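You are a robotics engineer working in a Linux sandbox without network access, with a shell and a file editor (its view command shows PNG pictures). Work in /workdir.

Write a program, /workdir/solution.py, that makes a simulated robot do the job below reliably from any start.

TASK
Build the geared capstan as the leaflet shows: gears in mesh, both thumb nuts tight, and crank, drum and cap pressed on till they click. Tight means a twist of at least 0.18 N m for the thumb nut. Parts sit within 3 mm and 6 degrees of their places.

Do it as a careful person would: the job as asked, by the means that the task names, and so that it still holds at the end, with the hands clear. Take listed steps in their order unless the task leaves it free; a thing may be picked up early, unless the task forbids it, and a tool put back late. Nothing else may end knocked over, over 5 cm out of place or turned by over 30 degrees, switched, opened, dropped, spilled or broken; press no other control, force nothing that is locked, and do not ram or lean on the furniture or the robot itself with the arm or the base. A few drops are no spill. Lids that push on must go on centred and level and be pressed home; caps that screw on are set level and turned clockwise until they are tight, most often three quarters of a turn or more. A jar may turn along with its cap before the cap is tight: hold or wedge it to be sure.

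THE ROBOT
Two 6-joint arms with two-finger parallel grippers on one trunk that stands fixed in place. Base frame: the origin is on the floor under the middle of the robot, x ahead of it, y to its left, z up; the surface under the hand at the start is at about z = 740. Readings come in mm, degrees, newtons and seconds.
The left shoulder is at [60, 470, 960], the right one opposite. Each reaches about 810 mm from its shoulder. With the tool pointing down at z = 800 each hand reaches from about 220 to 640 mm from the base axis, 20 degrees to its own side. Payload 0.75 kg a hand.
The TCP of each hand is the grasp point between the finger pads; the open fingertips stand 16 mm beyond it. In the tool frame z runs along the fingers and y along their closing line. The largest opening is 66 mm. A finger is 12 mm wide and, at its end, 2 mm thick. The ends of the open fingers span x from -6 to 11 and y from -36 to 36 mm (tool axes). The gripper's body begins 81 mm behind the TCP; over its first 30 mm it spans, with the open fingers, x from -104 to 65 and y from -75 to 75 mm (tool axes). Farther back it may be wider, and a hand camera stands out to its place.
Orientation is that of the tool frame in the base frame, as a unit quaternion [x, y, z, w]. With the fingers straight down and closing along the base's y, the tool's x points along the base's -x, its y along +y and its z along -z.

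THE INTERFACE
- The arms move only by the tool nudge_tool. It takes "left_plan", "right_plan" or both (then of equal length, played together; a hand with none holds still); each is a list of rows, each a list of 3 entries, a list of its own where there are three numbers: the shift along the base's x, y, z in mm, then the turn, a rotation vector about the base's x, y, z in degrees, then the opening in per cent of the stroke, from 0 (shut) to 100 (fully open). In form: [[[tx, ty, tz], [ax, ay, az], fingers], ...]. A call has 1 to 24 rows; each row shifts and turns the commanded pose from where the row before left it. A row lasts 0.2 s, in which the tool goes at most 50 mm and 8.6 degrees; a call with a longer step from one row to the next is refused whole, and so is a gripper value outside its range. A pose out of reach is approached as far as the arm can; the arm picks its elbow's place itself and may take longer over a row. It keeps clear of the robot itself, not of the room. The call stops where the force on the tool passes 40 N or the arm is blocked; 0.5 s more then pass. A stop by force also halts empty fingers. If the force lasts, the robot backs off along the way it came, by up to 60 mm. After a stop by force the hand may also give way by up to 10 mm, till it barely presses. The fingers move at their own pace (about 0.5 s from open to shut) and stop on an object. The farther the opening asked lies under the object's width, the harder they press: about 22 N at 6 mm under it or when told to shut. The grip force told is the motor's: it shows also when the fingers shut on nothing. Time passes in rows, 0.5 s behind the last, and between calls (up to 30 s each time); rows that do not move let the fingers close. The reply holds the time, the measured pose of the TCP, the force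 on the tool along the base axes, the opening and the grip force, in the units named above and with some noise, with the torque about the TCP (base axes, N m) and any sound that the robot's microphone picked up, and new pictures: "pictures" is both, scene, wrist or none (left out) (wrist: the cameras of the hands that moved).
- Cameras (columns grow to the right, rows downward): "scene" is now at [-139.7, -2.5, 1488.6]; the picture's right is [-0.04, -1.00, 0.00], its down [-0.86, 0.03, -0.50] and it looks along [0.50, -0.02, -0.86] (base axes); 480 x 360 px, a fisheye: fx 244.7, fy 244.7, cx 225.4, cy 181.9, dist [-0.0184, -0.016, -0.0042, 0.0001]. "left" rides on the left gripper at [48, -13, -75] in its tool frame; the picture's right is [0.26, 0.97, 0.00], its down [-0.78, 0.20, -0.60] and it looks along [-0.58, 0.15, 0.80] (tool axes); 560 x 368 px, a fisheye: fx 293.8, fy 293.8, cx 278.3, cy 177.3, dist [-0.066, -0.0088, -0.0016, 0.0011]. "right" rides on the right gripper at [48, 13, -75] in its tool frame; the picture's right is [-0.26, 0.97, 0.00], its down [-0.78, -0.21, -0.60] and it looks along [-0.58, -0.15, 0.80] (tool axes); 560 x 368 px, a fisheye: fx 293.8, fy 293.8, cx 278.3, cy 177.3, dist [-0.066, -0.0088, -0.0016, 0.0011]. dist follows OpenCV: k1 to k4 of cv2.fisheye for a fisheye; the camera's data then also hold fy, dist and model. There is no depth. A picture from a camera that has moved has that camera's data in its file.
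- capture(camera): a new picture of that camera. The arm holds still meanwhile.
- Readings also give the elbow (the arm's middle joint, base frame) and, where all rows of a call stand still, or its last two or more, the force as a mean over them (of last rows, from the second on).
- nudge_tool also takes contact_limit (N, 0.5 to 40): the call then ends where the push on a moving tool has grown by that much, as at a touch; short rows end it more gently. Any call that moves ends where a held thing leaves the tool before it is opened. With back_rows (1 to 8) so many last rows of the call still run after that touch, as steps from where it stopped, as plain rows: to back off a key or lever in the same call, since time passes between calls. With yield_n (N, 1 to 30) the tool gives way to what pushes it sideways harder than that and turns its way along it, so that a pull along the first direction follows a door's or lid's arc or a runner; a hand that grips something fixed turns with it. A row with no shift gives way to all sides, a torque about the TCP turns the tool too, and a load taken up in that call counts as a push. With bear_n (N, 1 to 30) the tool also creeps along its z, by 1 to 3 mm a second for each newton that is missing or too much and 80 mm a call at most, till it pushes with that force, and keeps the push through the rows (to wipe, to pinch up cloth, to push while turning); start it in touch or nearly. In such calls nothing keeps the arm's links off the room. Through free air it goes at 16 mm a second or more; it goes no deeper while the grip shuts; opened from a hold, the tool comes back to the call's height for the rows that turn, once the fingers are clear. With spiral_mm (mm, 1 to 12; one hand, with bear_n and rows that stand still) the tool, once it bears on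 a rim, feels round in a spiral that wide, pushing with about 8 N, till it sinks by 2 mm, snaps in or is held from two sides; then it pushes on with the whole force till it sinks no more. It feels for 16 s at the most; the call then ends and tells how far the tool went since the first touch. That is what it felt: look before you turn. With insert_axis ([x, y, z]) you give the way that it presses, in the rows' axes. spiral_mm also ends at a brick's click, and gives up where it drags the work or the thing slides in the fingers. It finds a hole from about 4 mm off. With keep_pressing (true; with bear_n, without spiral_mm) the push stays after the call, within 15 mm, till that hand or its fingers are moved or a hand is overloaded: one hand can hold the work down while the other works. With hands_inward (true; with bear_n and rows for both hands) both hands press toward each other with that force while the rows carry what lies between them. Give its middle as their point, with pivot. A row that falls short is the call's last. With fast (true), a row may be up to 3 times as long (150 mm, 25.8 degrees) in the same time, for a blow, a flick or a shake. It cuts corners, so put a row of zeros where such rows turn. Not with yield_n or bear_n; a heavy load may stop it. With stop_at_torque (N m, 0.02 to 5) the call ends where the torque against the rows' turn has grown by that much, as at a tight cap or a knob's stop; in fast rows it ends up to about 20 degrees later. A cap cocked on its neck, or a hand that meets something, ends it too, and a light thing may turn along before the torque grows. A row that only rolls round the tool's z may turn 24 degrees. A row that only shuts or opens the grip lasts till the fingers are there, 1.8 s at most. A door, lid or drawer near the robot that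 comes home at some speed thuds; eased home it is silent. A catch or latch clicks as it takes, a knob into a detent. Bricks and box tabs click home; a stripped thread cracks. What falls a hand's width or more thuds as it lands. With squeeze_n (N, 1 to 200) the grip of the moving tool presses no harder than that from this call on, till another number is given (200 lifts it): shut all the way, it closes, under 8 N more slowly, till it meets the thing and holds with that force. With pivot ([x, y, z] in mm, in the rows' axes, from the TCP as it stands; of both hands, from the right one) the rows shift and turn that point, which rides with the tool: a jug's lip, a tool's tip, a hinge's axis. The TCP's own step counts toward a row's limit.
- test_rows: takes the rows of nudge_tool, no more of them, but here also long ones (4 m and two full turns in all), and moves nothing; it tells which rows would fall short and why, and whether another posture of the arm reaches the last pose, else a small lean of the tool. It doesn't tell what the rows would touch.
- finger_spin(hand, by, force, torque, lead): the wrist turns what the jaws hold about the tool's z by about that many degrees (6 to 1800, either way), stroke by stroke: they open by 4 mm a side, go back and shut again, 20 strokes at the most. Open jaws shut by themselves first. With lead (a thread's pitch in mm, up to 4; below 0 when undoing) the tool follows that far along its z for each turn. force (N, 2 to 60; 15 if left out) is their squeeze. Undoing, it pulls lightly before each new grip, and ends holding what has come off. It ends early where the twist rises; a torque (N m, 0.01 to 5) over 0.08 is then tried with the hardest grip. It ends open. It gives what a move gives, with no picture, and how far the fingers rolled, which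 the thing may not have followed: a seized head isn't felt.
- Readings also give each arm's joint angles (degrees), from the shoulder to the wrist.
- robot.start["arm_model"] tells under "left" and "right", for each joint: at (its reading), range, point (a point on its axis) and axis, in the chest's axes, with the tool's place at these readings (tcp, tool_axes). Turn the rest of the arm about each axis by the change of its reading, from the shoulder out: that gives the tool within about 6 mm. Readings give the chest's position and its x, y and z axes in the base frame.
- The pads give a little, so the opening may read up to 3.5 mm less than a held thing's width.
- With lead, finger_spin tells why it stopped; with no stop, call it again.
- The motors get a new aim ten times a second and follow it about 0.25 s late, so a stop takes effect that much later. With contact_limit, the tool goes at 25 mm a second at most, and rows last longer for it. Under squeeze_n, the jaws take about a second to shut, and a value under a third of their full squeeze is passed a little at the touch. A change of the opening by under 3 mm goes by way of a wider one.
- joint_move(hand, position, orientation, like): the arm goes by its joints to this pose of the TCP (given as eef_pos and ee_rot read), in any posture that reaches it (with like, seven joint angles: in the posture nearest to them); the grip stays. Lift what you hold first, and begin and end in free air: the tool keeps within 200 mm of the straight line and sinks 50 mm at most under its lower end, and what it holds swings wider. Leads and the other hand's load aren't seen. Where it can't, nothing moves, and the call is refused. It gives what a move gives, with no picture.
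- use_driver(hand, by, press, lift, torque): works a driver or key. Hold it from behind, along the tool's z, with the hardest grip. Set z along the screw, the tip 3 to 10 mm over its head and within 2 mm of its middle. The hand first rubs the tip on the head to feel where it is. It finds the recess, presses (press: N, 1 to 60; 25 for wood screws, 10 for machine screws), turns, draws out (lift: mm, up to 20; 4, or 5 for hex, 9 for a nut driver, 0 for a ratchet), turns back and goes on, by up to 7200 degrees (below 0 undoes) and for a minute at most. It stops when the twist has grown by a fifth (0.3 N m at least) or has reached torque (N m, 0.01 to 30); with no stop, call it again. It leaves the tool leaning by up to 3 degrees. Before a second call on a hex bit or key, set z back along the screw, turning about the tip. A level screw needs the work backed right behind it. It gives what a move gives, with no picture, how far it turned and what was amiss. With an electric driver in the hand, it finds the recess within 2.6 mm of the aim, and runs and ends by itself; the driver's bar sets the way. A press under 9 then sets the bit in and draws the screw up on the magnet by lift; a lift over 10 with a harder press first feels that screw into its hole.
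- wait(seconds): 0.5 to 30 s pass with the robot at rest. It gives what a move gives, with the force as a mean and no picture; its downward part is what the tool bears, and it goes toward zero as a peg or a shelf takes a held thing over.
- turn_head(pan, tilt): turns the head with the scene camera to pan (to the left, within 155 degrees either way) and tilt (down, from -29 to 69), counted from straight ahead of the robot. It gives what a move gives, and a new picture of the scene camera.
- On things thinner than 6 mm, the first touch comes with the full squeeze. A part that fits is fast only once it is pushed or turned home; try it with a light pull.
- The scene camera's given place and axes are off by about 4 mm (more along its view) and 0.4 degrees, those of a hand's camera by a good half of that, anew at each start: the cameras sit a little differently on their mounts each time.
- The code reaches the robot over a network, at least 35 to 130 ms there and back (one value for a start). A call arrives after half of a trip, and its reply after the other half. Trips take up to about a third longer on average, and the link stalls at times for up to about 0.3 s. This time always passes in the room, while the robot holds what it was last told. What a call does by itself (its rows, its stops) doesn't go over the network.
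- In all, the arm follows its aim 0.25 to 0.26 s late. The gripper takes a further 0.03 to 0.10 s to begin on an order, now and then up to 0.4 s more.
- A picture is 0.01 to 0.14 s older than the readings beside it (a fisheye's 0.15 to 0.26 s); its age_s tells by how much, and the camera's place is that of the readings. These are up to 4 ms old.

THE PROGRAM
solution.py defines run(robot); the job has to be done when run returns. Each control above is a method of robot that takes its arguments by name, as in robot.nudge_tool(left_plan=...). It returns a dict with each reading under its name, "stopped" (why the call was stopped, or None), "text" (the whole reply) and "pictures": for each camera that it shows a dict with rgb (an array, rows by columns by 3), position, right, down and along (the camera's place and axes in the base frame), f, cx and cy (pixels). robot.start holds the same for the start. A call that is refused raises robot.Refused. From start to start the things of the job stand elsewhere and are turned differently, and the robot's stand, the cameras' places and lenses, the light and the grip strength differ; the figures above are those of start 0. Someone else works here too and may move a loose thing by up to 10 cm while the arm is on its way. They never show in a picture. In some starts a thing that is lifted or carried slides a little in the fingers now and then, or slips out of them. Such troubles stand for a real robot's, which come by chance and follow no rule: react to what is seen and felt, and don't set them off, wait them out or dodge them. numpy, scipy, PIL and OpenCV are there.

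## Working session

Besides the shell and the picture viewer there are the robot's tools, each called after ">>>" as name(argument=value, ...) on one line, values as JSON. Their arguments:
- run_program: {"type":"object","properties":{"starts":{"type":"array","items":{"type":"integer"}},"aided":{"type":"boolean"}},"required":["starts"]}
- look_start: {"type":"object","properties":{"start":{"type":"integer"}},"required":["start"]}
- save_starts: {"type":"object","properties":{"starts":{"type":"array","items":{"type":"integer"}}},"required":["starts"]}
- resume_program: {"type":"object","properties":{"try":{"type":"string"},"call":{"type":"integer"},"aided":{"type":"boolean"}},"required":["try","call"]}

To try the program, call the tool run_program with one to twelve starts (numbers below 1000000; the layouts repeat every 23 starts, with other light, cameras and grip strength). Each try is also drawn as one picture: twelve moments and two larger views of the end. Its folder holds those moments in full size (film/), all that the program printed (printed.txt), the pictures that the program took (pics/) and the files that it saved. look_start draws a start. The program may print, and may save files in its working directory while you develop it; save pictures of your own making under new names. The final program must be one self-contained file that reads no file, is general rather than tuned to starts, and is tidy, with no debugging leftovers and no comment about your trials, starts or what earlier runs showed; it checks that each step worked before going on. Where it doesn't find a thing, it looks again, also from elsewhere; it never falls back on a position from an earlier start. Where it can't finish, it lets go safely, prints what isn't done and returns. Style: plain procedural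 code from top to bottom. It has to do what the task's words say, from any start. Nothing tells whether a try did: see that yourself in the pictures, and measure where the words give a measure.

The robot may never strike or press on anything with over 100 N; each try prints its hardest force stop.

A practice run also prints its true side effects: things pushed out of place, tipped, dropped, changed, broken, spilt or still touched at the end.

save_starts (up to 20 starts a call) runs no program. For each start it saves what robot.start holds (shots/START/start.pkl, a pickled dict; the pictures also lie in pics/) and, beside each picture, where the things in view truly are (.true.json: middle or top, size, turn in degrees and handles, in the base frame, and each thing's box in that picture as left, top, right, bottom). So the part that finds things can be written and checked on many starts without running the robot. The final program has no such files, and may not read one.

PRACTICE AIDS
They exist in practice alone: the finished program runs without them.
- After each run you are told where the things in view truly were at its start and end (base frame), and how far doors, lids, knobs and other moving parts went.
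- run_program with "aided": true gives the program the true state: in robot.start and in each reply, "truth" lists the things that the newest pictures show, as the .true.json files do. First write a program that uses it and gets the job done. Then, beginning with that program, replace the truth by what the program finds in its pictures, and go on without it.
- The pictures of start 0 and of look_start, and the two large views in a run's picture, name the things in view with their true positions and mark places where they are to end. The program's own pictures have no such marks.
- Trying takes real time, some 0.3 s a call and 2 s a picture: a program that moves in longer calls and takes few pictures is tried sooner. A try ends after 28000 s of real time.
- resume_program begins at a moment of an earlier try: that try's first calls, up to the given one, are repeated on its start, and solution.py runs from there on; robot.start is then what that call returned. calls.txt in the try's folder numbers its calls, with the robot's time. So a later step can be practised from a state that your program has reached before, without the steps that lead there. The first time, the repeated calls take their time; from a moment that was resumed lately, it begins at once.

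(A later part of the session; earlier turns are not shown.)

```bash
cd /workdir; ls; ls src; wc -l src/*; cat src/10_head* src/20_arm*
```

```text
__pycache__
dev
pics
runs
shots
solution.py
src
start0
10_head.py
20_arm.py
30_shapes.py
40_sight.py
42_colour.py
45_travel.py
47_scene.py
50_calibrate.py
60_measure.py
65_survey.py
70_handling.py
75_plate.py
80_build.py
90_main.py
  109 src/10_head.py
  223 src/20_arm.py
  102 src/30_shapes.py
  232 src/40_sight.py
   55 src/42_colour.py
  117 src/45_travel.py
   88 src/47_scene.py
  124 src/50_calibrate.py
  221 src/60_measure.py
  179 src/65_survey.py
  270 src/70_handling.py
  108 src/75_plate.py
  224 src/80_build.py
  101 src/90_main.py
 2153 total
"""Builds the geared capstan from its loose parts, in the order of the leaflet.

The left arm builds; the right arm brings over what the left cannot reach.  Things are found and
measured by fitting their outlines to the hand cameras' pictures, and the same fits calibrate
the arms, whose readings are some degrees off.  Lengths are in mm and angles in radians; a pose
is a 4 x 4 matrix in the base frame, and a thing's origin is the middle of its foot.
"""
import re
from itertools import product
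from types import SimpleNamespace as Record

import cv2
import numpy as np
from scipy.optimize import least_squares
from scipy.spatial.transform import Rotation

DEG = np.pi / 180
TABLE = 740.0
UP = np.array([0.0, 0.0, 1.0])
X_AXIS, Y_AXIS = np.eye(3)[:2]


class Trouble(Exception):
    """A step did not work out."""


def lost(part, reason):
    """Keeps only the place where a part was last known to be, and returns the trouble."""
    part.last_place, part.frame, part.seat = part.frame[:3, 3], None, None
    return Trouble(f"the {part.name} {reason}")


# ---------------------------------------------------------------- geometry

def turn(vector):
    """The rotation matrix of a rotation vector."""
    return cv2.Rodrigues(np.asarray(vector, float))[0]


def turn_vector(matrix):
    return Rotation.from_matrix(matrix).as_rotvec()


def pose(position=(0, 0, 0), rotation=np.eye(3)):
    result = np.eye(4)
    result[:3, :3], result[:3, 3] = rotation, position
    return result


def on_table(x, y, yaw=0.0):
    return pose((x, y, TABLE), turn(yaw * UP))


def inverse(frame):
    return pose(-frame[:3, :3].T @ frame[:3, 3], frame[:3, :3].T)


def carry(frame, points):
    """Points given in a frame, in the frame's parent."""
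    return np.asarray(points, float) @ frame[:3, :3].T + frame[:3, 3]


def nudged(frame, step):
    """The frame shifted by step[:3] and turned about its origin by step[3:]."""
    return pose(frame[:3, 3] + step[:3], turn(step[3:6]) @ frame[:3, :3])


def raised(frame, height):
    return pose(frame[:3, 3] + height * UP, frame[:3, :3])


def step_between(start, end):
    return np.r_[end[:3, 3] - start[:3, 3], turn_vector(end[:3, :3] @ start[:3, :3].T)]


def yaw_of(frame):
    return np.arctan2(frame[1, 0], frame[0, 0])


def upright_on_table(frame):
    return on_table(*frame[:2, 3], yaw_of(frame))


def tilt_of(frame):
    return np.arccos(np.clip(frame[2, 2], -1, 1))


def wrapped(angle, period=2 * np.pi):
    return (angle + period / 2) % period - period / 2


def length(vectors):
    return np.linalg.norm(vectors, axis=-1)


def unit(vectors):
    return vectors / (length(vectors)[..., None] + 1e-12)


def outward(angles):
    """Level unit vectors at these angles."""
    angles = np.asarray(angles, float)
    return np.stack([np.cos(angles), np.sin(angles), np.zeros_like(angles)], -1)


def tool_axes(yaw, lean=0.0):
    """Fingers down, the camera behind them looking along yaw, the tips leaning ahead."""
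    return turn(yaw * UP) @ turn((np.pi - lean) * Y_AXIS)


# ---------------------------------------------------------------- the arms

UPPER_ARM, FOREARM, HAND = 305.85, 300.0, 199.8
FULL_OPENING = 66.0
# The wrist's pitch is kept well off zero, where its other two joints would flip over.
JOINT_LOW = np.array([-172, -85, -5, -60, 14, -170]) * DEG
JOINT_HIGH = np.array([172, 81.7, 160, 60, 122, 170]) * DEG
STIFFNESS = np.array([43, 265, 227, 10, 37, 10]) * 1000.0  # N mm for each radian of lag
# An arm's errors: six joint offsets, the sag of shoulder, elbow and wrist, a shift of its base.
ERROR_MEAN = np.r_[np.zeros(6), 0.7 * DEG, 0, 0, 0, 0, 0]
ERROR_SPREAD = np.r_[np.array([2, 2, 2, 3.5, 3, 3, 0.4, 0.5, 0.3]) * DEG, 5, 5, 6]


def new_arm(name, start):
    side = 1 if name == "left" else -1
    model = start["arm_model"][name]
    camera_axes = np.array([[0.2561 * side, -0.776, -0.5764],
                            [0.9666, 0.2056 * side, 0.1526 * side],
                            [0.0, -0.5962, 0.8028]])
    arm = Record(name=name, side=side, error=ERROR_MEAN.copy(), held=None, grip=None,
                 shoulder=np.round(np.add(model["point"][1], start["chest position"]), -1),
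                 mount=pose((47.8, -12.8 * side, -74.8),
                            Rotation.from_matrix(camera_axes).as_matrix()),
                 mounts=[], opening=FULL_OPENING)
    arm.mount_as_built = arm.mount
    read_arm(arm, start)
    arm.lag = 0.3 * droop(arm.joints)
    return arm


def read_arm(arm, reply):
    reading = pose(reply[arm.name + "_eef_pos"],
                   Rotation.from_quat(reply[arm.name + "_ee_rot"]).as_matrix())
    arm.joints = joints_for(arm, reading)
    arm.width = reply[arm.name + "_width"]
    if arm.held:
        arm.held.frame = true_tool(arm) @ arm.grip


def chain(arm, joints):
    """The tool's pose, and a point and the axis of each joint."""
    rotation, axes, frames = np.eye(3), [], []
    for angle, axis in zip(joints, (UP, Y_AXIS, Y_AXIS, UP, Y_AXIS, UP)):
        axes.append(rotation @ axis)
        rotation = rotation @ turn(angle * axis)
        frames.append(rotation)
    elbow = arm.shoulder + UPPER_ARM * frames[1][:, 2]
    wrist = elbow + FOREARM * frames[2][:, 2]
    points = np.array([arm.shoulder, arm.shoulder, elbow, wrist, wrist, wrist])
    return pose(wrist + HAND * rotation[:, 2], rotation), points, np.array(axes)


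def joints_for(arm, tool):
    """Joint angles, elbow up, for a tool pose; the arm is stretched if that is too far."""
    wrist = tool[:3, 3] - HAND * tool[:3, 2] - arm.shoulder
    cosine = (wrist @ wrist - UPPER_ARM ** 2 - FOREARM ** 2) / (2 * UPPER_ARM * FOREARM)
    bend = np.arccos(np.clip(cosine, -1, 1))
    waist = np.arctan2(wrist[1], wrist[0])
    lift = (np.arctan2(length(wrist[:2]), wrist[2])
            - np.arctan2(FOREARM * np.sin(bend), UPPER_ARM + FOREARM * cosine))
    rest = (turn(waist * UP) @ turn((lift + bend) * Y_AXIS)).T @ tool[:3, :3]
    twist = wrapped(np.arctan2(rest[1, 2], rest[0, 2]), np.pi)
    rest = turn(-twist * UP) @ rest
    return np.array([waist, lift, bend, twist, np.arctan2(rest[0, 2], rest[2, 2]),
                     np.arctan2(rest[1, 0], rest[1, 1])])


def offset_terms(joints):
    """How each joint's true angle depends on the first nine errors."""
    upper = np.sin(joints[1])
    fore = np.sin(joints[1] + joints[2])
    hand = np.sin(joints[1] + joints[2] + joints[4])
    terms = np.eye(6, 9)
    terms[1, 6], terms[2, 7], terms[4, 8] = 0.7 * upper + 0.4 * fore, fore, hand
    return terms


def true_tool(arm, joints=None):
    """Where the tool truly is at these joint readings."""
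    joints = arm.joints if joints is None else joints
    tool = chain(arm, joints + offset_terms(joints) @ arm.error[:9])[0]
    tool[:3, 3] += arm.error[9:]
    return tool


def readings_for(arm, tool):
    """The joint readings at which the tool truly has this pose."""
    joints = joints_for(arm, pose(tool[:3, 3] - arm.error[9:], tool[:3, :3]))
    return joints - offset_terms(joints - arm.error[:6]) @ arm.error[:9]


def reaches(arm, tool, least_bend=18 * DEG):
    joints = readings_for(arm, tool)
    return (np.all(joints > JOINT_LOW) and np.all(joints < JOINT_HIGH)
            and min(joints[2], joints[2] + arm.error[2]) > least_bend)


def joint_effects(points, axes, about):
    """Shift of a point on the tool, and the tool's turn, for each joint's turn."""
    return np.vstack([np.cross(axes, about - points).T, axes.T])


def droop(joints):
    """How far gravity pulls each joint from its command."""
    upper, fore, hand = np.sin(np.cumsum(joints[[1, 2, 4]]))
    return np.array([0, 1.05 * upper + 0.6 * fore, 0.6 * fore, 0, 0.3 * hand, 0]) * DEG


def friction_band(joints):
    """How far each joint's command must lead before the joint follows."""
    return np.array([0.3, 0.32, 0.28, 0.16, 0.2, 0.36]) * DEG + np.abs(droop(joints)) / 3


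# ---------------------------------------------------------------- motion

def call(job, control, **arguments):
    """Uses one of the robot's controls and takes in its readings."""
    try:
        reply = getattr(job.robot, control)(**arguments)
    except job.robot.Refused as refusal:
        raise Trouble(f"the robot refused {control}: {refusal}") from refusal
    if "clock" in reply:
        for arm in job.arms:
            read_arm(arm, reply)
    job.sounds += re.findall("snap|pop", reply.get("heard", ""))
    job.log(control, arguments, reply)
    return reply


def row(arm, step=np.zeros(6)):
    return [step[:3].tolist(), (step[3:] / DEG).tolist(), 100 * arm.opening / FULL_OPENING]


def play(job, arm, rows, **options):
    """Plays the rows, in as many calls as they need, up to a stop."""
    for first in range(0, len(rows), 24):
        reply = call(job, "nudge_tool", **{arm.name + "_plan": rows[first:first + 24]}, **options)
        if reply["stopped"]:
            break
    return reply


def steer(job, arm, path, touching=False, push=np.zeros(6), **options):
    """Moves through a list of joint readings, leading each joint by its friction and the push.

    The lag is how far the command is ahead of the joints.  In free air, most of what they miss
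    is put down to the model and made up for from then on; in touch, it is what presses.
    """
    last, lag, rows = arm.joints, arm.lag, []
    command = chain(arm, last + lag - droop(last))[0]
    for joints in path:
        band = friction_band(joints)
        lag = np.clip(lag + (joints - last) * band / (0.03 * DEG), -band, band)
        lag = np.where(push > 0, band + push, lag)
        aim = chain(arm, joints + lag - droop(joints))[0]
        step = step_between(command, aim)
        share = max(length(step[:3]) / 45, length(step[3:]) / (8.4 * DEG))
        count = int(share / (3 if options.get("fast") else 1)) + 1
        rows += [row(arm, step / count)] * count
        command, last = aim, joints
    reply = play(job, arm, rows, **options)
    arm.lag = lag + (last - arm.joints) * (1 if touching else 0.3)
    if reply["stopped"]:
        arm.lag = np.zeros(6)
    if arm.held and arm.width < GRIPS[arm.held.name][0] - 8:
        part, arm.held = arm.held, None
        raise lost(part, "has slipped out of the fingers")
    if reply["stopped"] and not touching:
        raise Trouble(f"the {arm.name} arm was stopped: {reply['stopped']}")
    return reply


def line(arm, start, end, stride):
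    """Joint readings along a straight line between two true poses."""
    step = step_between(start, end)
    count = int(max(length(step[:3]) / stride, length(step[3:]) / (7.5 * DEG))) + 1
    return [readings_for(arm, nudged(start, step * (index + 1) / count)) for index in range(count)]


def move(job, arm, goal, stride=25, **options):
    return steer(job, arm, line(arm, true_tool(arm), goal, stride), **options)


def settle(job, arm, goal, point=(0, 0, 0), within=(1, 1, 0.9)):
    """Works a point of the tool to its place in the goal, to about (aside, up, degrees)."""
    for slack in (1, 1, 1, 1.2, 1.5, 1.8, 2, 2):
        tool = true_tool(arm)
        miss = np.r_[carry(goal, point) - carry(tool, point), step_between(tool, goal)[3:]]
        if np.all([length(miss[:2]), abs(miss[2]), length(miss[3:]) / DEG]
                  < np.multiply(slack, within)):
            return
        _, points, axes = chain(arm, arm.joints + arm.error[:6])
        effects = joint_effects(points, axes, carry(tool, point))
        weights = np.r_[np.array([1, 1, 0.5]) / 0.3, np.full(3, 2 / (within[2] * DEG))]
        step = np.linalg.solve(effects, miss)
        free = np.abs(step) > np.r_[0.02, 0.02, 0.04, np.full(3, 0.4 * within[2])] * DEG
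        step = np.zeros(6)
        step[free] = np.linalg.lstsq(effects[:, free] * weights[:, None], miss * weights)[0]
        steer(job, arm, [arm.joints + step])


def bear(job, arm, goal, force, aside=(0, 0), rock=0.0, twist=0.0):
    """Presses down at a pose by shoulder and elbow alone, which keeps the hand upright.

    The wrist shifts the fingertips aside, and rocks and twists them so that nothing sticks.
    """
    tool, points, axes = chain(arm, arm.joints + arm.error[:6])
    effects = joint_effects(points, axes, carry(tool, [0, 0, 25]))
    joints = readings_for(arm, goal)
    joints[3:5] += np.linalg.solve(effects[:2, 3:5], aside)
    phases = np.linspace(0, 2 * np.pi, 11 if rock or twist else 3)[1:]
    path = np.tile(joints, (len(phases), 1))
    path[:, 4] += rock / length(effects[:2, 4]) * np.sin(2 * phases)
    path[:, 5] += twist * np.sin(phases)
    push = -force * effects[2] / STIFFNESS * [0, 1, 1, 0, 0, 0]
    return steer(job, arm, path, touching=True, push=push)


def set_opening(job, arm, opening, **options):
    arm.opening = float(np.clip(opening, 0, FULL_OPENING))
    return play(job, arm, [row(arm)] * 2, **options)
```

```bash
cd /workdir; cat src/70_handling*
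```

```text
# ---------------------------------------------------------------- picking up and setting down

# Each part's width at the grip, and the heights of the grip's middle and of the fingertips.
GRIPS = {"short spacer": (15, 7, 2.5), "long spacer": (15, 13, 5), "pillar": (16, 22, 12),
         "pinion": (15.6, 32, 20), "blue gear": (26.6, 16, 11), "yellow gear": (26.6, 16, 11),
         "output gear": (15.6, 16, 11), "bridge bar": (30, 5.5, 2), "thumb nut": (26, 8, 2.5),
         "crank": (40, 7, 2), "drum": (33.7, 34, 20), "cap": (22, 4, 1.5),
         "upturned nut": (26, 5, 2), "nut on edge": (26, 12.9, 6), "stud": (5.7, 45, 36)}
PAD_X = 2.5  # the middle of the finger pads in the tool frame
HOVER = 42.0
MOST_LEAN = 56 * DEG
TIPPING_LEAN = 41 * DEG


def opening_for(part):
    return min(GRIPS[part.name][0] + 20, FULL_OPENING)


def grasp_pose(part, yaw, lean):
    _, middle, tips = GRIPS[part.name]
    axes = tool_axes(yaw, lean)
    tool = pose(part.frame[:3, 3] + middle * UP - axes @ [PAD_X, 0, 16 - middle + tips], axes)
    lowest = carry(tool, FINGER[0][:4])[:, 2].min()
    return raised(tool, max(part.frame[2, 3] + tips - lowest, 0))


def grasp_yaws(part):
    """The pads lie along the bar, on two teeth each of a small gear, and on a nut's rim."""
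    if part.name == "nut on edge":
        return [yaw_of(part.frame)]
    if part.name == "bridge bar":
        return yaw_of(part.frame) + np.array([90, 270]) * DEG
    if part.name in ("blue gear", "yellow gear"):
        return yaw_of(part.frame) + np.arange(15, 360, 30) * DEG
    return np.arange(0, 360, 10) * DEG


def above(arm, tool, height=HOVER):
    return drawn_in(arm, tool, tool[2, 3] + height, 0)


def room_for(arm, tool, points, columns):
    """The hand's clearance at a pose and on its way down to it."""
    if not reaches(arm, tool) or carry(tool, BODY_POINTS)[:, 2].min() < TABLE + 5:
        return -np.inf
    return min(clearance(carry(stop, points), columns)
               for stop in (tool, above(arm, tool, 20), above(arm, tool)))


def strain(arm, tool):
    """A cost for postures that are twisted, or so stretched that friction reads as a blow."""
    joints = readings_for(arm, tool) / DEG
    return (0.05 * abs(joints[5] + 40 * arm.side) + 0.1 * abs(joints[3])
            + np.interp(joints[2], (18, 38, 43, 48), (100, 45, 8, 0)) + 2 * max(0, joints[1] - 77))


def plan_grasp(job, arm, part, most_lean, near=None):
    """The best grasp in reach: upright if it can be, clear of others, the wrist little rolled.

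    An upturned nut is gripped with the hand leaning ahead, so that it can be tipped far.
    """
    columns, points = obstacles(job, part), hand_points(arm, opening_for(part), holding=False)
    leans = np.arange(0, most_lean + 1e-6, 2 * DEG)
    penalties = 2 * np.abs(leans - TIPPING_LEAN) if part.name == "upturned nut" else leans
    best = np.inf, None
    for (penalty, lean), yaw in product(sorted(zip(penalties / DEG, leans)), grasp_yaws(part)):
        if penalty > best[0]:
            break
        tool = grasp_pose(part, yaw, lean)
        room = room_for(arm, tool, points, columns)
        if room > 2:
            cost = penalty + 3 * max(14 - room, 0) + strain(arm, tool)
            if near is not None:
                cost += length(step_between(near, tool)[3:]) / DEG
            if cost < best[0]:
                best = cost, tool
    return best


def grasp_for(job, arm, part, most_lean=0.0, near=None):
    tool = plan_grasp(job, arm, part, most_lean, near)[1]
    if tool is None:
        raise Trouble(f"the {arm.name} hand has no way to grip the {part.name}")
    return tool


def close_on(job, arm, part, tool):
    """Goes down to a grasp, measures the part between the fingers and grips it."""
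    move(job, arm, above(arm, tool, 20))
    for _ in range(2):
        move(job, arm, tool, 10)
        settle(job, arm, tool, within=(1.2, 0.8, 1.2))
        fit = measure_part(job, arm, part, 4)
        shift = fit.frame[:3, 3] - part.frame[:3, 3]
        job.note("at grasp", part.name, fit.found, fit.score, shift, step_between(tool, true_tool(arm)) / np.r_[1, 1, 1, DEG, DEG, DEG])
        if not borne_out(part, fit):
            raise lost(part, "is not seen between the fingers")
        tool, part.frame = pose(tool[:3, 3] + shift, tool[:3, :3]), fit.frame
        if length(step_between(tool, true_tool(arm))[:3]) < 3:
            break
    set_opening(job, arm, 0)
    job.note("width", arm.width)
    if abs(arm.width + 1.5 - GRIPS[part.name][0]) > 4:
        raise Trouble(f"the fingers did not close on the {part.name}")
    arm.held, arm.grip = part, inverse(true_tool(arm)) @ part.frame
    arm.grip[1, 3] -= carry(arm.grip, GRIPS[part.name][1] * UP)[1]


def pick_up(job, arm, part, most_lean=0.0):
    """Measures the part from above, grips it and lifts it."""
    make_way(job, arm)
    arm.opening, tool = opening_for(part), grasp_for(job, arm, part, most_lean)
    for _ in range(3):
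        travel(job, arm, above(arm, tool))
        fit = measure_part(job, arm, part, 16)
        job.note("hover", part.name, fit.found, fit.score, step_between(part.frame, fit.frame)[:3])
        if not borne_out(part, fit) or fit.score < 0.2 and fit.likeness < 0.6:
            raise lost(part, "is not where it was")
        part.frame = upright_on_table(fit.frame)
        before, tool = tool, grasp_for(job, arm, part, most_lean, tool)
        if length(step_between(before, tool)[:3]) < 6:
            break
    close_on(job, arm, part, tool)
    move(job, arm, above(arm, true_tool(arm), 30), 10)


def let_go(job, arm):
    """Takes the pressure off what the hand grips, opens and rises."""
    arm.held = None
    move(job, arm, true_tool(arm), touching=True)
    set_opening(job, arm, arm.width + 13)
    move(job, arm, above(arm, true_tool(arm)), 12)


def holding_at(arm, position, heading):
    """The tool pose, looking along heading, that holds its part upright with its foot here."""
    tool = inverse(arm.grip)
    tool = pose(position, turn((heading - heading_of(tool)) * UP)) @ tool
    return tool


def heading_of(tool):
    return np.arctan2(-tool[0, 1], tool[1, 1])


def plan_set_down(job, arm, keep_free):
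    """Where to put the held part so that the building arm gets at it as well as may be."""
    part, columns = arm.held, np.vstack([obstacles(job), *keep_free])
    points, radius = hand_points(arm, GRIPS[part.name][0] + 12), length(skin(part)[:, :2]).max()
    spots = GRID[::2, ::2][grown(job.table, -8)[::2, ::2]]
    spots = spots[length((spots - arm.shoulder)[:, :2]) < 730]
    room = np.array([clearance(spot[None], columns, 80) for spot in spots]) - radius
    costs = (0.5 * np.maximum(length((spots - job.builder.shoulder)[:, :2]) - 545, 0)
             + np.maximum(40 - room, 0) + 0.03 * length(spots - part.frame[:3, 3]))
    best = np.inf, None
    for index in sorted(np.flatnonzero(room > 14), key=lambda index: costs[index]):
        if costs[index] > best[0] - 15:
            break
        options = []
        for heading in np.arange(0, 360, 15) * DEG:
            tool = holding_at(arm, spots[index], heading)
            space = room_for(arm, tool, points, columns)
            if space > 5:
                options.append((costs[index] + 3 * max(14 - space, 0) + strain(arm, tool), tool))
        options.sort(key=lambda option: option[0])
        for cost, tool in options[:1 if len(grasp_yaws(part)) > 2 else None]:
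            if cost < best[0]:
                there = Record(name=part.name, frame=tool @ arm.grip)
                cost += min(plan_grasp(job, job.builder, there, 0)[0], 60)
                if cost < best[0]:
                    best = cost, tool
    if best[1] is None:
        raise Trouble(f"there is no free place for the {part.name}")
    return best[1]


def set_down(job, arm, keep_free=(), checked=True):
    """Stands the held part on the table, away from these columns too."""
    tool = plan_set_down(job, arm, keep_free)
    spot, heading = (tool @ arm.grip)[:3, 3], heading_of(tool)
    travel(job, arm, above(arm, tool, 25))
    if checked:
        check_grip(job, arm)
    tool = holding_at(arm, spot, heading)
    move(job, arm, raised(tool, 2), 8)
    for press in (1.5, 2.5, 3.5, 5):
        bear(job, arm, raised(tool, -1), press)
        if arm.held.frame[2, 3] < TABLE + 0.8:
            break
    part = arm.held
    job.note("set down", part.name, part.frame[:3, 3], tilt_of(part.frame) / DEG, press)
    let_go(job, arm)
    part.frame = upright_on_table(part.frame)


def tip_over(job, arm, keep_free):
    """Sets a fallen nut down on its rim with the hand leaning back, which turns it onwards.

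    From its head it comes onto its edge, with the collar ahead, and from there it falls upright.
    """
    nut, axes = arm.held, tool_axes(0, -TIPPING_LEAN).T
    middle = carry(arm.grip, GRIPS[nut.name][1] * UP)
    before, nut.name = nut.name, "nut on edge"
    arm.grip = pose(middle - GRIPS[nut.name][1] * axes @ UP, axes)
    set_down(job, arm, keep_free, checked=False)
    if before == "nut on edge":
        nut.name, nut.frame = nut.kind, nut.frame @ pose((8, 0, 0))


def check_grip(job, arm):
    """Looks how the held part sits in the fingers now, and returns the view and the fit."""
    view = look(job, arm)
    fit = measure_held(view)
    grip = inverse(true_tool(arm)) @ fit.frame
    job.note("held", arm.held.name, fit.found, step_between(arm.grip, grip) / np.r_[1, 1, 1, DEG, DEG, DEG])
    arm.grip, arm.held.frame = grip, fit.frame
    return view, fit


def bring(job, part):
    """Moves a part, by either arm, until it is upright and the builder can grip it from above."""
    favour = 12
    for _ in range(5):
        if part.name == part.kind and plan_grasp(job, job.builder, part, 0)[0] < 45:
            return
        before = distance_from(job.builder.shoulder, part)
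        if not move_part(job, part, favour=favour):
            make_room(job, part)
        elif distance_from(job.builder.shoulder, part) > before - 30:
            favour = 200
    if part.name != part.kind:
        raise Trouble(f"the {part.kind} is not upright")


def distance_from(place, part):
    return np.inf if part.frame is None else length(part.frame[:3, 3] - place)


def move_part(job, part, keep_free=(), favour=12):
    """Moves a part by the arm that grips it best, the builder being favoured; False if none can."""
    costs = [plan_grasp(job, arm, part, MOST_LEAN)[0] - favour * (arm is job.builder)
             for arm in job.arms]
    if min(costs) == np.inf:
        return False
    arm = job.arms[np.argmin(costs)]
    pick_up(job, arm, part, MOST_LEAN)
    if part.name == part.kind:
        set_down(job, arm, keep_free)
    else:
        tip_over(job, arm, keep_free)
    return True


def make_room(job, part):
    """Moves the nearest loose neighbour that can be gripped well away from a part."""
    place = part.frame[:3, 3]
    others = [other for other in job.parts
              if other is not part and other.seat is None and distance_from(place, other) < 150]
    for other in sorted(others, key=lambda other: distance_from(place, other)):
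        if move_part(job, other, [(*place[:2], 1, 0, 0, 0, 70, TABLE + 1)]):
            return
    raise Trouble(f"neither hand has a way to grip the {part.name}")


def make_way(job, arm):
    for other in job.arms:
        if other is not arm:
            park(job, other)
```

```bash
cd /workdir; cat src/75_plate.py src/80_build.py src/90_main.py
```

```text
# ---------------------------------------------------------------- drawing the plate into reach

def find_plate(job):
    """Looks at the plate from above, and from the head as well if it is not where it was."""
    arm = job.builder
    make_way(job, arm)
    arm.opening = FULL_OPENING
    for yaw in (30, 0, -50):
        goal = viewpoint(arm, job.plate.frame[:3, 3], yaw * DEG, 0, 0, 230)
        if goal is not None:
            travel(job, arm, goal)
            view, before = look(job, arm), job.plate.frame
            for slack in (2, 10, 4):
                fit = fit_plate(job, view, slack)
                put_plate(job, upright_on_table(fit.frame))
                if fit.least_found > 0.65 and slack < 5:
                    return
            put_plate(job, before)
        park(job, arm)
        spot_plate(job)
    raise Trouble("the bedplate is not to be found")


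def far_stud(job):
    """The stud that is farther from the builder, turned so that its y points along the plate."""
    ends = job.plate.frame @ [pose((0, -100, 0)), pose((0, 100, 0), turn(np.pi * UP))]
    far = max(ends, key=lambda end: length(end[:3, 3] - job.builder.shoulder))
    return Record(name="stud", frame=far)


def dragged(stud, shift):
    """About where the plate ends when this stud is pulled by a level shift."""
    frame = stud.frame @ pose((0, 100, 0))
    for _ in range(10):
        aside, along, _ = frame[:3, :3].T @ shift / 10
        frame = frame @ pose((0.36 * aside, along, 0), turn(aside / 156 * UP))
    return frame


def plan_drag(job):
    """The pull on the far stud that lets the builder stand upright over it; None if it can now."""
    arm, stud = job.builder, far_stud(job)
    excess = length((stud.frame[:3, 3] - arm.shoulder)[:2]) - 572
    if excess < 14:
        return None
    inward = np.arctan2(*(arm.shoulder - stud.frame[:3, 3])[1::-1])
    columns, options = obstacles(job, job.plate), []
    for angle in np.arange(-40, 41, 5) * DEG:
        shift = outward(inward + angle) * min(excess, 62) / np.cos(angle)
        end = dragged(stud, shift)
        moved = step_between(dragged(stud, 0 * shift), end)
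        room = clearance(carry(end, skin(job.plate)), columns)
        cost = (2 * max(10 - room, 0) + 0.1 * length(shift)
                + 5 * max(length(moved[:2]) - 40, 0) + 5 * max(abs(moved[5]) / DEG - 22, 0))
        options.append((cost, shift))
    job.note("drag", *min(options, key=lambda option: option[0]))
    return min(options, key=lambda option: option[0])[1]


def clear_way(job, shift):
    """Moves the loose parts that the plate would run into."""
    way = [column for share in (0.5, 1.1) for column in
           columns_of(Record(name="bedplate", frame=dragged(far_stud(job), share * shift)))]
    for part in job.parts:
        if part.frame is not None and clearance(carry(part.frame, skin(part)), np.array(way)) < 5:
            job.note("in the way", part.name)
            move_part(job, part, way)


def drag_plate(job, shift):
    arm = job.builder
    make_way(job, arm)
    arm.opening = opening_for(far_stud(job))
    travel(job, arm, above(arm, grasp_for(job, arm, far_stud(job), MOST_LEAN)))
    measure_plate(job, look(job, arm))
    stud = far_stud(job)
    tool = grasp_for(job, arm, stud, MOST_LEAN, true_tool(arm))
    move(job, arm, tool, 10)
    settle(job, arm, tool, within=(1.5, 2, 2))
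    set_opening(job, arm, 0)
    start = true_tool(arm)
    goal = aim = nudged(start, np.r_[shift, 0, 0, 0])
    for _ in range(6):
        move(job, arm, aim, 6, touching=True)
        miss = step_between(true_tool(arm), goal)[:3]
        short = miss @ unit(shift)
        job.note("dragging", miss, arm.width)
        if short < 4 and length(miss[:2]) < 14:
            break
        aim = nudged(aim, np.r_[0.4 * (miss + short * unit(shift)), 0, 0, 0])
    move(job, arm, true_tool(arm))
    end = dragged(stud, step_between(start, true_tool(arm))[:3] * [1, 1, 0])
    put_plate(job, end @ inverse(dragged(stud, 0 * shift)) @ job.plate.frame)
    let_go(job, arm)


def draw_plate_near(job):
    """Slides the bare plate by its far stud until the builder reaches all of its pins."""
    for _ in range(4):
        shift = plan_drag(job)
        if shift is None:
            return
        clear_way(job, shift)
        drag_plate(job, shift)
        find_plate(job)
    raise Trouble("the bedplate stays out of reach")


# ---------------------------------------------------------------- building

# The leaflet's steps: the part, its pin's y towards the crank end, the pin's tip and the seat.
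STEPS = [("short spacer", -18, 52.3, 12), ("long spacer", -54, 47.3, 12),
         ("pinion", 54, 47.3, 12), ("blue gear", 18, 52.3, 12),
         ("yellow gear", -18, 52.3, 23), ("output gear", -54, 47.3, 34),
         ("pillar", 100, 69.5, 12), ("pillar", -100, 69.5, 12), ("bridge bar", 0, 69.5, 46),
         ("thumb nut", 100, 69.5, 55), ("thumb nut", -100, 69.5, 55),
         ("crank", 54, 64.8, 57), ("drum", -54, 64.8, 57), ("cap", -54, 103, 96)]
PRESSED = "crank", "drum", "cap"
ALONG_PINS = -90 * DEG  # the hand's heading on the plate, its fingers across the row of pins
THREAD, PITCH = 6.0, 1.0
FULL_THREAD = THREAD / PITCH * 2 * np.pi


def over_pin(job, step, height):
    """The tool pose that holds the builder's part on its pin's line."""
    arm, foot = job.builder, np.array([0, step.y, height])
    tool = holding_at(arm, foot, ALONG_PINS)
    if step.name == "bridge bar":
        tool = pose(foot, turn(-wrapped(yaw_of(tool @ arm.grip), np.pi) * UP)) @ pose(-foot) @ tool
    return job.plate.frame @ tool


def held_foot(job, step):
    """Where the held part's foot is from the foot of its pin."""
    return on_plate(job, job.builder.held.frame)[:3, 3] - [0, step.y, 0]


def clicked(job):
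    """Whether this step's part has been heard to click home, and has not popped off since."""
    return job.sounds[-1:] == ["snap"]


def check_over_plate(job):
    """Measures the held part and the plate in one picture."""
    part = job.builder.held
    view, fit = check_grip(job, job.builder)
    if not borne_out(part, fit):
        raise Trouble(f"the {part.name} does not sit well between the fingers")
    measure_plate(job, view)


def line_up(job, step):
    """Brings the held part just over its pin."""
    arm = job.builder
    travel(job, arm, over_pin(job, step, step.tip + 22))
    check_over_plate(job)
    goal = over_pin(job, step, step.tip + 2.5)
    move(job, arm, goal, 5)
    settle(job, arm, goal, arm.grip[:3, 3], (1, 1.5, 0.4 if step.name == "bridge bar" else 0.9))


def seek_pin(job, step):
    """Feels for the pin with the held part, bearing lightly, until the part has sunk on it."""
    arm, goal = job.builder, over_pin(job, step, step.tip - 0.5)
    aside, force = np.zeros(2), 3.5
    across = unit(np.cross(UP, goal[:3, 3] - arm.shoulder))[:2]
    for index, offset in enumerate((0, 0, 0, 0, 1.2, 1.2, -1.2, -1.2, 2.4, 2.4, -2.4, -2.4)):
        rock = min(2.5 * index, 3 + abs(offset))
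        r = bear(job, arm, goal, force, aside + 2 * offset * across, rock)
        height = held_foot(job, step)[2]
        tell(job, arm, r, "seek")
        if height < step.tip - 2.5 or clicked(job):
            return
        force = min(force + 1, 6)
        if height > step.tip - 1:
            aside += 0.7 * ((goal @ arm.grip)[:2, 3] + offset * across - arm.held.frame[:2, 3])
    raise Trouble(f"the {step.name} does not find its pin")


def slide_down(job, step, seat):
    """Guides the held part down its pin, rocking and twisting it where it sticks."""
    arm, foot, stuck = job.builder, held_foot(job, step), 0
    start = nudged(over_pin(job, step, 0), np.r_[job.plate.frame[:3, :2] @ foot[:2], 0, 0, 0])
    height = foot[2]
    while height > seat + 1 and stuck < (6 if height > seat + 3 else 1):
        aim = max(height - (2 if stuck else 9), seat)
        r = bear(job, arm, raised(start, aim), 3 + stuck, rock=2.0 * (stuck > 0),
                 twist=4 * DEG * stuck)
        tell(job, arm, r, "slide")
        before, height = height, held_foot(job, step)[2]
        stuck = stuck + 1 if before - height < 1.5 else 0
    if height > seat + 3:
        raise Trouble(f"the {step.name} does not go down to its seat")


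def press_home(job, step):
    """Presses the held part harder and harder until it has clicked."""
    arm = job.builder
    for force in (6, 8, 11, 14):
        if length(held_foot(job, step)[:2]) > 5:
            raise Trouble(f"the {step.name} has missed its peg")
        r = bear(job, arm, raised(true_tool(arm), -0.5), force, rock=0 if clicked(job) else 1.5)
        tell(job, arm, r, "press")
        if clicked(job):
            return
    raise Trouble(f"the {step.name} does not click")


def around_nut(job, step, heading, tips):
    """The tool pose with the nut between the pads and the fingertips this far above its foot."""
    axes = tool_axes(heading)
    foot = step.seat + THREAD * max(1 - step.turned / FULL_THREAD, 0)
    return job.plate.frame @ pose([0, step.y, foot + tips] - axes @ [step.pad, 0, 16], axes)


def roll(job, step, angle, tips=5.5, **options):
    """Rolls the hand clockwise about the stud."""
    arm, stride = job.builder, (24 if options.get("fast") else 8) * DEG
    angles = np.linspace(0, angle, int(np.ceil(abs(angle) / stride - 1e-6)) + 1)[1:]
    headings = heading_of(on_plate(job, true_tool(arm))) - angles
    path = [readings_for(arm, around_nut(job, step, heading, tips)) for heading in headings]
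    return steer(job, arm, path, touching=True, **options)


def regrip_nut(job, step):
    """Opens, rolls the wrist back, centres the hand on the stud by sight and shuts again.

    A nut that runs free is taken on the wrist's axis, so that it does not shove the plate about;
    near its seat it is taken in the middle of the pads, so that it does not roll off them.
    """
    arm = job.builder
    step.pad = 0.3 if step.turned < FULL_THREAD - 270 * DEG else PAD_X
    set_opening(job, arm, 50)
    roll(job, step, -95 * DEG - arm.joints[5], fast=True)
    measure_plate(job, look(job, arm))
    goal = around_nut(job, step, heading_of(on_plate(job, true_tool(arm))), 5.5)
    settle(job, arm, goal, (step.pad, 0, 10), (1, 1.5, 1.5))
    set_opening(job, arm, 0)
    if abs(arm.width + 1 - GRIPS[step.name][0]) > 3:
        raise Trouble("the fingers have missed the thumb nut")


def stroke(job, step, angle, **options):
    """Turns the gripped nut, and tells whether its twist has stopped the hand."""
    arm = job.builder
    before = arm.joints[5]
    reply = roll(job, step, angle, **options)
    step.turned += arm.joints[5] - before
    job.note("stroke", step.turned / DEG, (arm.joints[5] - before) / DEG, reply["left_moment"], reply["left_wrist_force"], arm.width, carry(inverse(job.plate.frame) @ true_tool(arm), [PAD_X, 0, 16]), (reply["stopped"] or "")[:60], [(t['yaw'], t['centre'][2]) for t in reply.get('truth') or [] if t['name'] == 'thumb nut' and length(t['centre'][:2] - true_tool(arm)[:2, 3]) < 30])
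    return bool(reply["stopped"])


def start_nut(job, step):
    """Sets the held nut on its stud and gives it a first turn, so that the thread takes."""
    slide_down(job, step, step.seat + THREAD)
    check_over_plate(job)
    miss = held_foot(job, step) - (step.seat + THREAD) * UP
    job.note("nut on", held_foot(job, step), tilt_of(job.builder.held.frame) / DEG)
    if length(miss) > 3.5 or tilt_of(job.builder.held.frame) > 15 * DEG:
        raise Trouble("the thumb nut is not level on its stud")
    stroke(job, step, 60 * DEG, tips=2, stop_at_torque=0.17)


def screw_down(job, step):
    """Turns the nut down its stud until its twist has stopped two strokes, then nips it up.

    The pads bite best once on each of the rim's twelve facets, so no stroke is shorter than one.
    """
    arm, nut, stops = job.builder, job.builder.held, 0
    if not step.turned:
        start_nut(job, step)
    arm.held, nut.seat = None, pose((0, step.y, step.seat + THREAD / 2))
    for _ in range(26):
        regrip_nut(job, step)
        left = FULL_THREAD - step.turned
        stopped = stroke(job, step, np.clip(left + 45 * DEG, 40 * DEG, 184 * DEG),
                         stop_at_torque=0.17 if left > 184 * DEG else 0.14)
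        stops = stops + 1 if stopped and step.turned > FULL_THREAD - 90 * DEG else 0
        if stops == 2:
            break
    else:
        raise Trouble("the thumb nut does not get tight")
    for _ in range(2):
        regrip_nut(job, step)
        stroke(job, step, 40 * DEG, stop_at_torque=0.22)


def look_at_pin(job, part, step):
    """Looks from above whether the part is on its pin, and notes how it sits there."""
    arm = job.builder
    part.frame = job.plate.frame @ pose((0, step.y, step.seat))
    goal = above(arm, grasp_pose(part, yaw_of(job.plate.frame) + ALONG_PINS, 0))
    if length(step_between(goal, true_tool(arm))[:3]) > 15:
        arm.opening = opening_for(part)
        travel(job, arm, goal)
    view = look(job, arm)
    measure_plate(job, view)
    part.seat = measure_on_pin(job, view, part, step)
    if part.seat is not None:
        part.seat = pose((0, step.y, part.seat[2, 3]), turn(yaw_of(part.seat) * UP))
        put_plate(job, job.plate.frame)
    return part.seat is not None


def mount(job, part, step):
    """Puts a part on its pin unless it is on it, drives it home, lets go and checks it."""
    arm = job.builder
    if part.seat is None:
        pick_up(job, arm, part)
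        line_up(job, step)
        seek_pin(job, step)
    else:
        set_opening(job, arm, opening_for(part))
        close_on(job, arm, part, grasp_for(job, arm, part, near=true_tool(arm)))
        part.seat = None
    if part.name == "thumb nut":
        screw_down(job, step)
    elif part.name in PRESSED:
        press_home(job, step)
    else:
        slide_down(job, step, step.seat)
    part.seat = pose((0, step.y, step.seat), turn(yaw_of(on_plate(job, part.frame)) * UP))
    let_go(job, arm)
    if not look_at_pin(job, part, step):
        raise lost(part, "is not seen on its pin")
    if part.seat[2, 3] > step.seat + 3.5:
        raise Trouble(f"the {part.name} sits too high")
    if part.name in PRESSED and not clicked(job):
        raise Trouble(f"the {part.name} has popped off again")
    part.seat[2, 3] = step.seat


# ---------------------------------------------------------------- the job

def new_job(robot):
    """A thing's name is that of its present shape, and differs from its kind once it has fallen."""
    plate, leaflet, *parts = things = [
        Record(kind=name, name=name, frame=None, seat=None, last_place=None)
        for name in ("bedplate", "leaflet", *(step[0] for step in STEPS))]
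    arms = [new_arm(name, robot.start) for name in ("left", "right")]
    return Record(robot=robot, arms=arms, builder=arms[0], plate=plate, leaflet=leaflet,
                  parts=parts, things=things, clutter=np.zeros(GRID.shape[:2]), sounds=[],
                  surveyed=False)


def free_hands(job):
    """Lifts both hands off whatever they touch, and puts down what they hold."""
    for arm in job.arms:
        if not arm.held and arm.opening < 1:
            set_opening(job, arm, max(arm.width + 13, 45))
        if true_tool(arm)[2, 3] < TABLE + 130:
            move(job, arm, above(arm, true_tool(arm), 60), 8, touching=True)
    for arm in job.arms:
        if arm.held:
            set_down(job, arm)


def persist(job, work, *arguments):
    """Does a piece of work, and begins it anew with free hands where something goes amiss."""
    for attempt in range(10):
        try:
            if attempt:
                free_hands(job)
            return work(job, attempt > 0, *arguments)
        except Trouble as trouble:
            print(f"Setback: {trouble}.")
            job.note("SETBACK", trouble)
            last = trouble
    raise last


def get_ready(job, again):
    """Finds the plate, calibrates the arms on it, finds the parts and draws the plate near."""
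    if not job.surveyed:
        for arm in job.arms:
            move(job, arm, rest_pose(arm), 35)
        read_scene(job)
        views = calibrate(job)
        study_fixtures(job, views)
        survey(job, job.plate.frame[:3, 3], 490, [sort_colours(job, view) for view in views])
        job.surveyed = True
        job.mark()
    elif again:
        find_plate(job)
    draw_plate_near(job)


def next_part(job, kind):
    """The loose part of this kind that is handiest for the builder."""
    loose = [part for part in job.parts if part.kind == kind and part.seat is None]
    return min(loose, key=lambda part: distance_from(job.builder.shoulder, part))


def do_step(job, again, part, step):
    """Fetches a part and mounts it; after a setback, looks first where things have got to."""
    if again:
        find_plate(job)
        place = part.last_place if part.frame is None else part.frame[:3, 3]
        pin = carry(job.plate.frame, [0, step.y, 0])
        if place is not None and length((place - pin)[:2]) < 40:
            if not look_at_pin(job, part, step):
                part.last_place, part.frame = place, None
    if part.seat is None:
        if part.frame is None:
            find(job, part)
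        bring(job, part)
    mount(job, part, step)


def fit_part(job, name, y, tip, seat):
    step = Record(name=name, y=job.crank_end * y, tip=tip, seat=seat, turned=0.0, pad=PAD_X)
    job.sounds = []
    persist(job, do_step, next_part(job, name), step)


def run(robot):
    job, to_do = new_job(robot), list(STEPS)
    try:
        persist(job, get_ready)
        while to_do:
            fit_part(job, *to_do[0])
            to_do.pop(0)
        print("The capstan is built.")
    except Exception as trouble:  # whatever has gone wrong, the hands still have to let go
        print(f"Giving up: {trouble}. Not fitted: {', '.join(step[0] for step in to_do)}.")
    try:
        free_hands(job)
        for arm in job.arms:
            park(job, arm)
    except Trouble as trouble:
        print(f"The hands could not be drawn back: {trouble}.")
```

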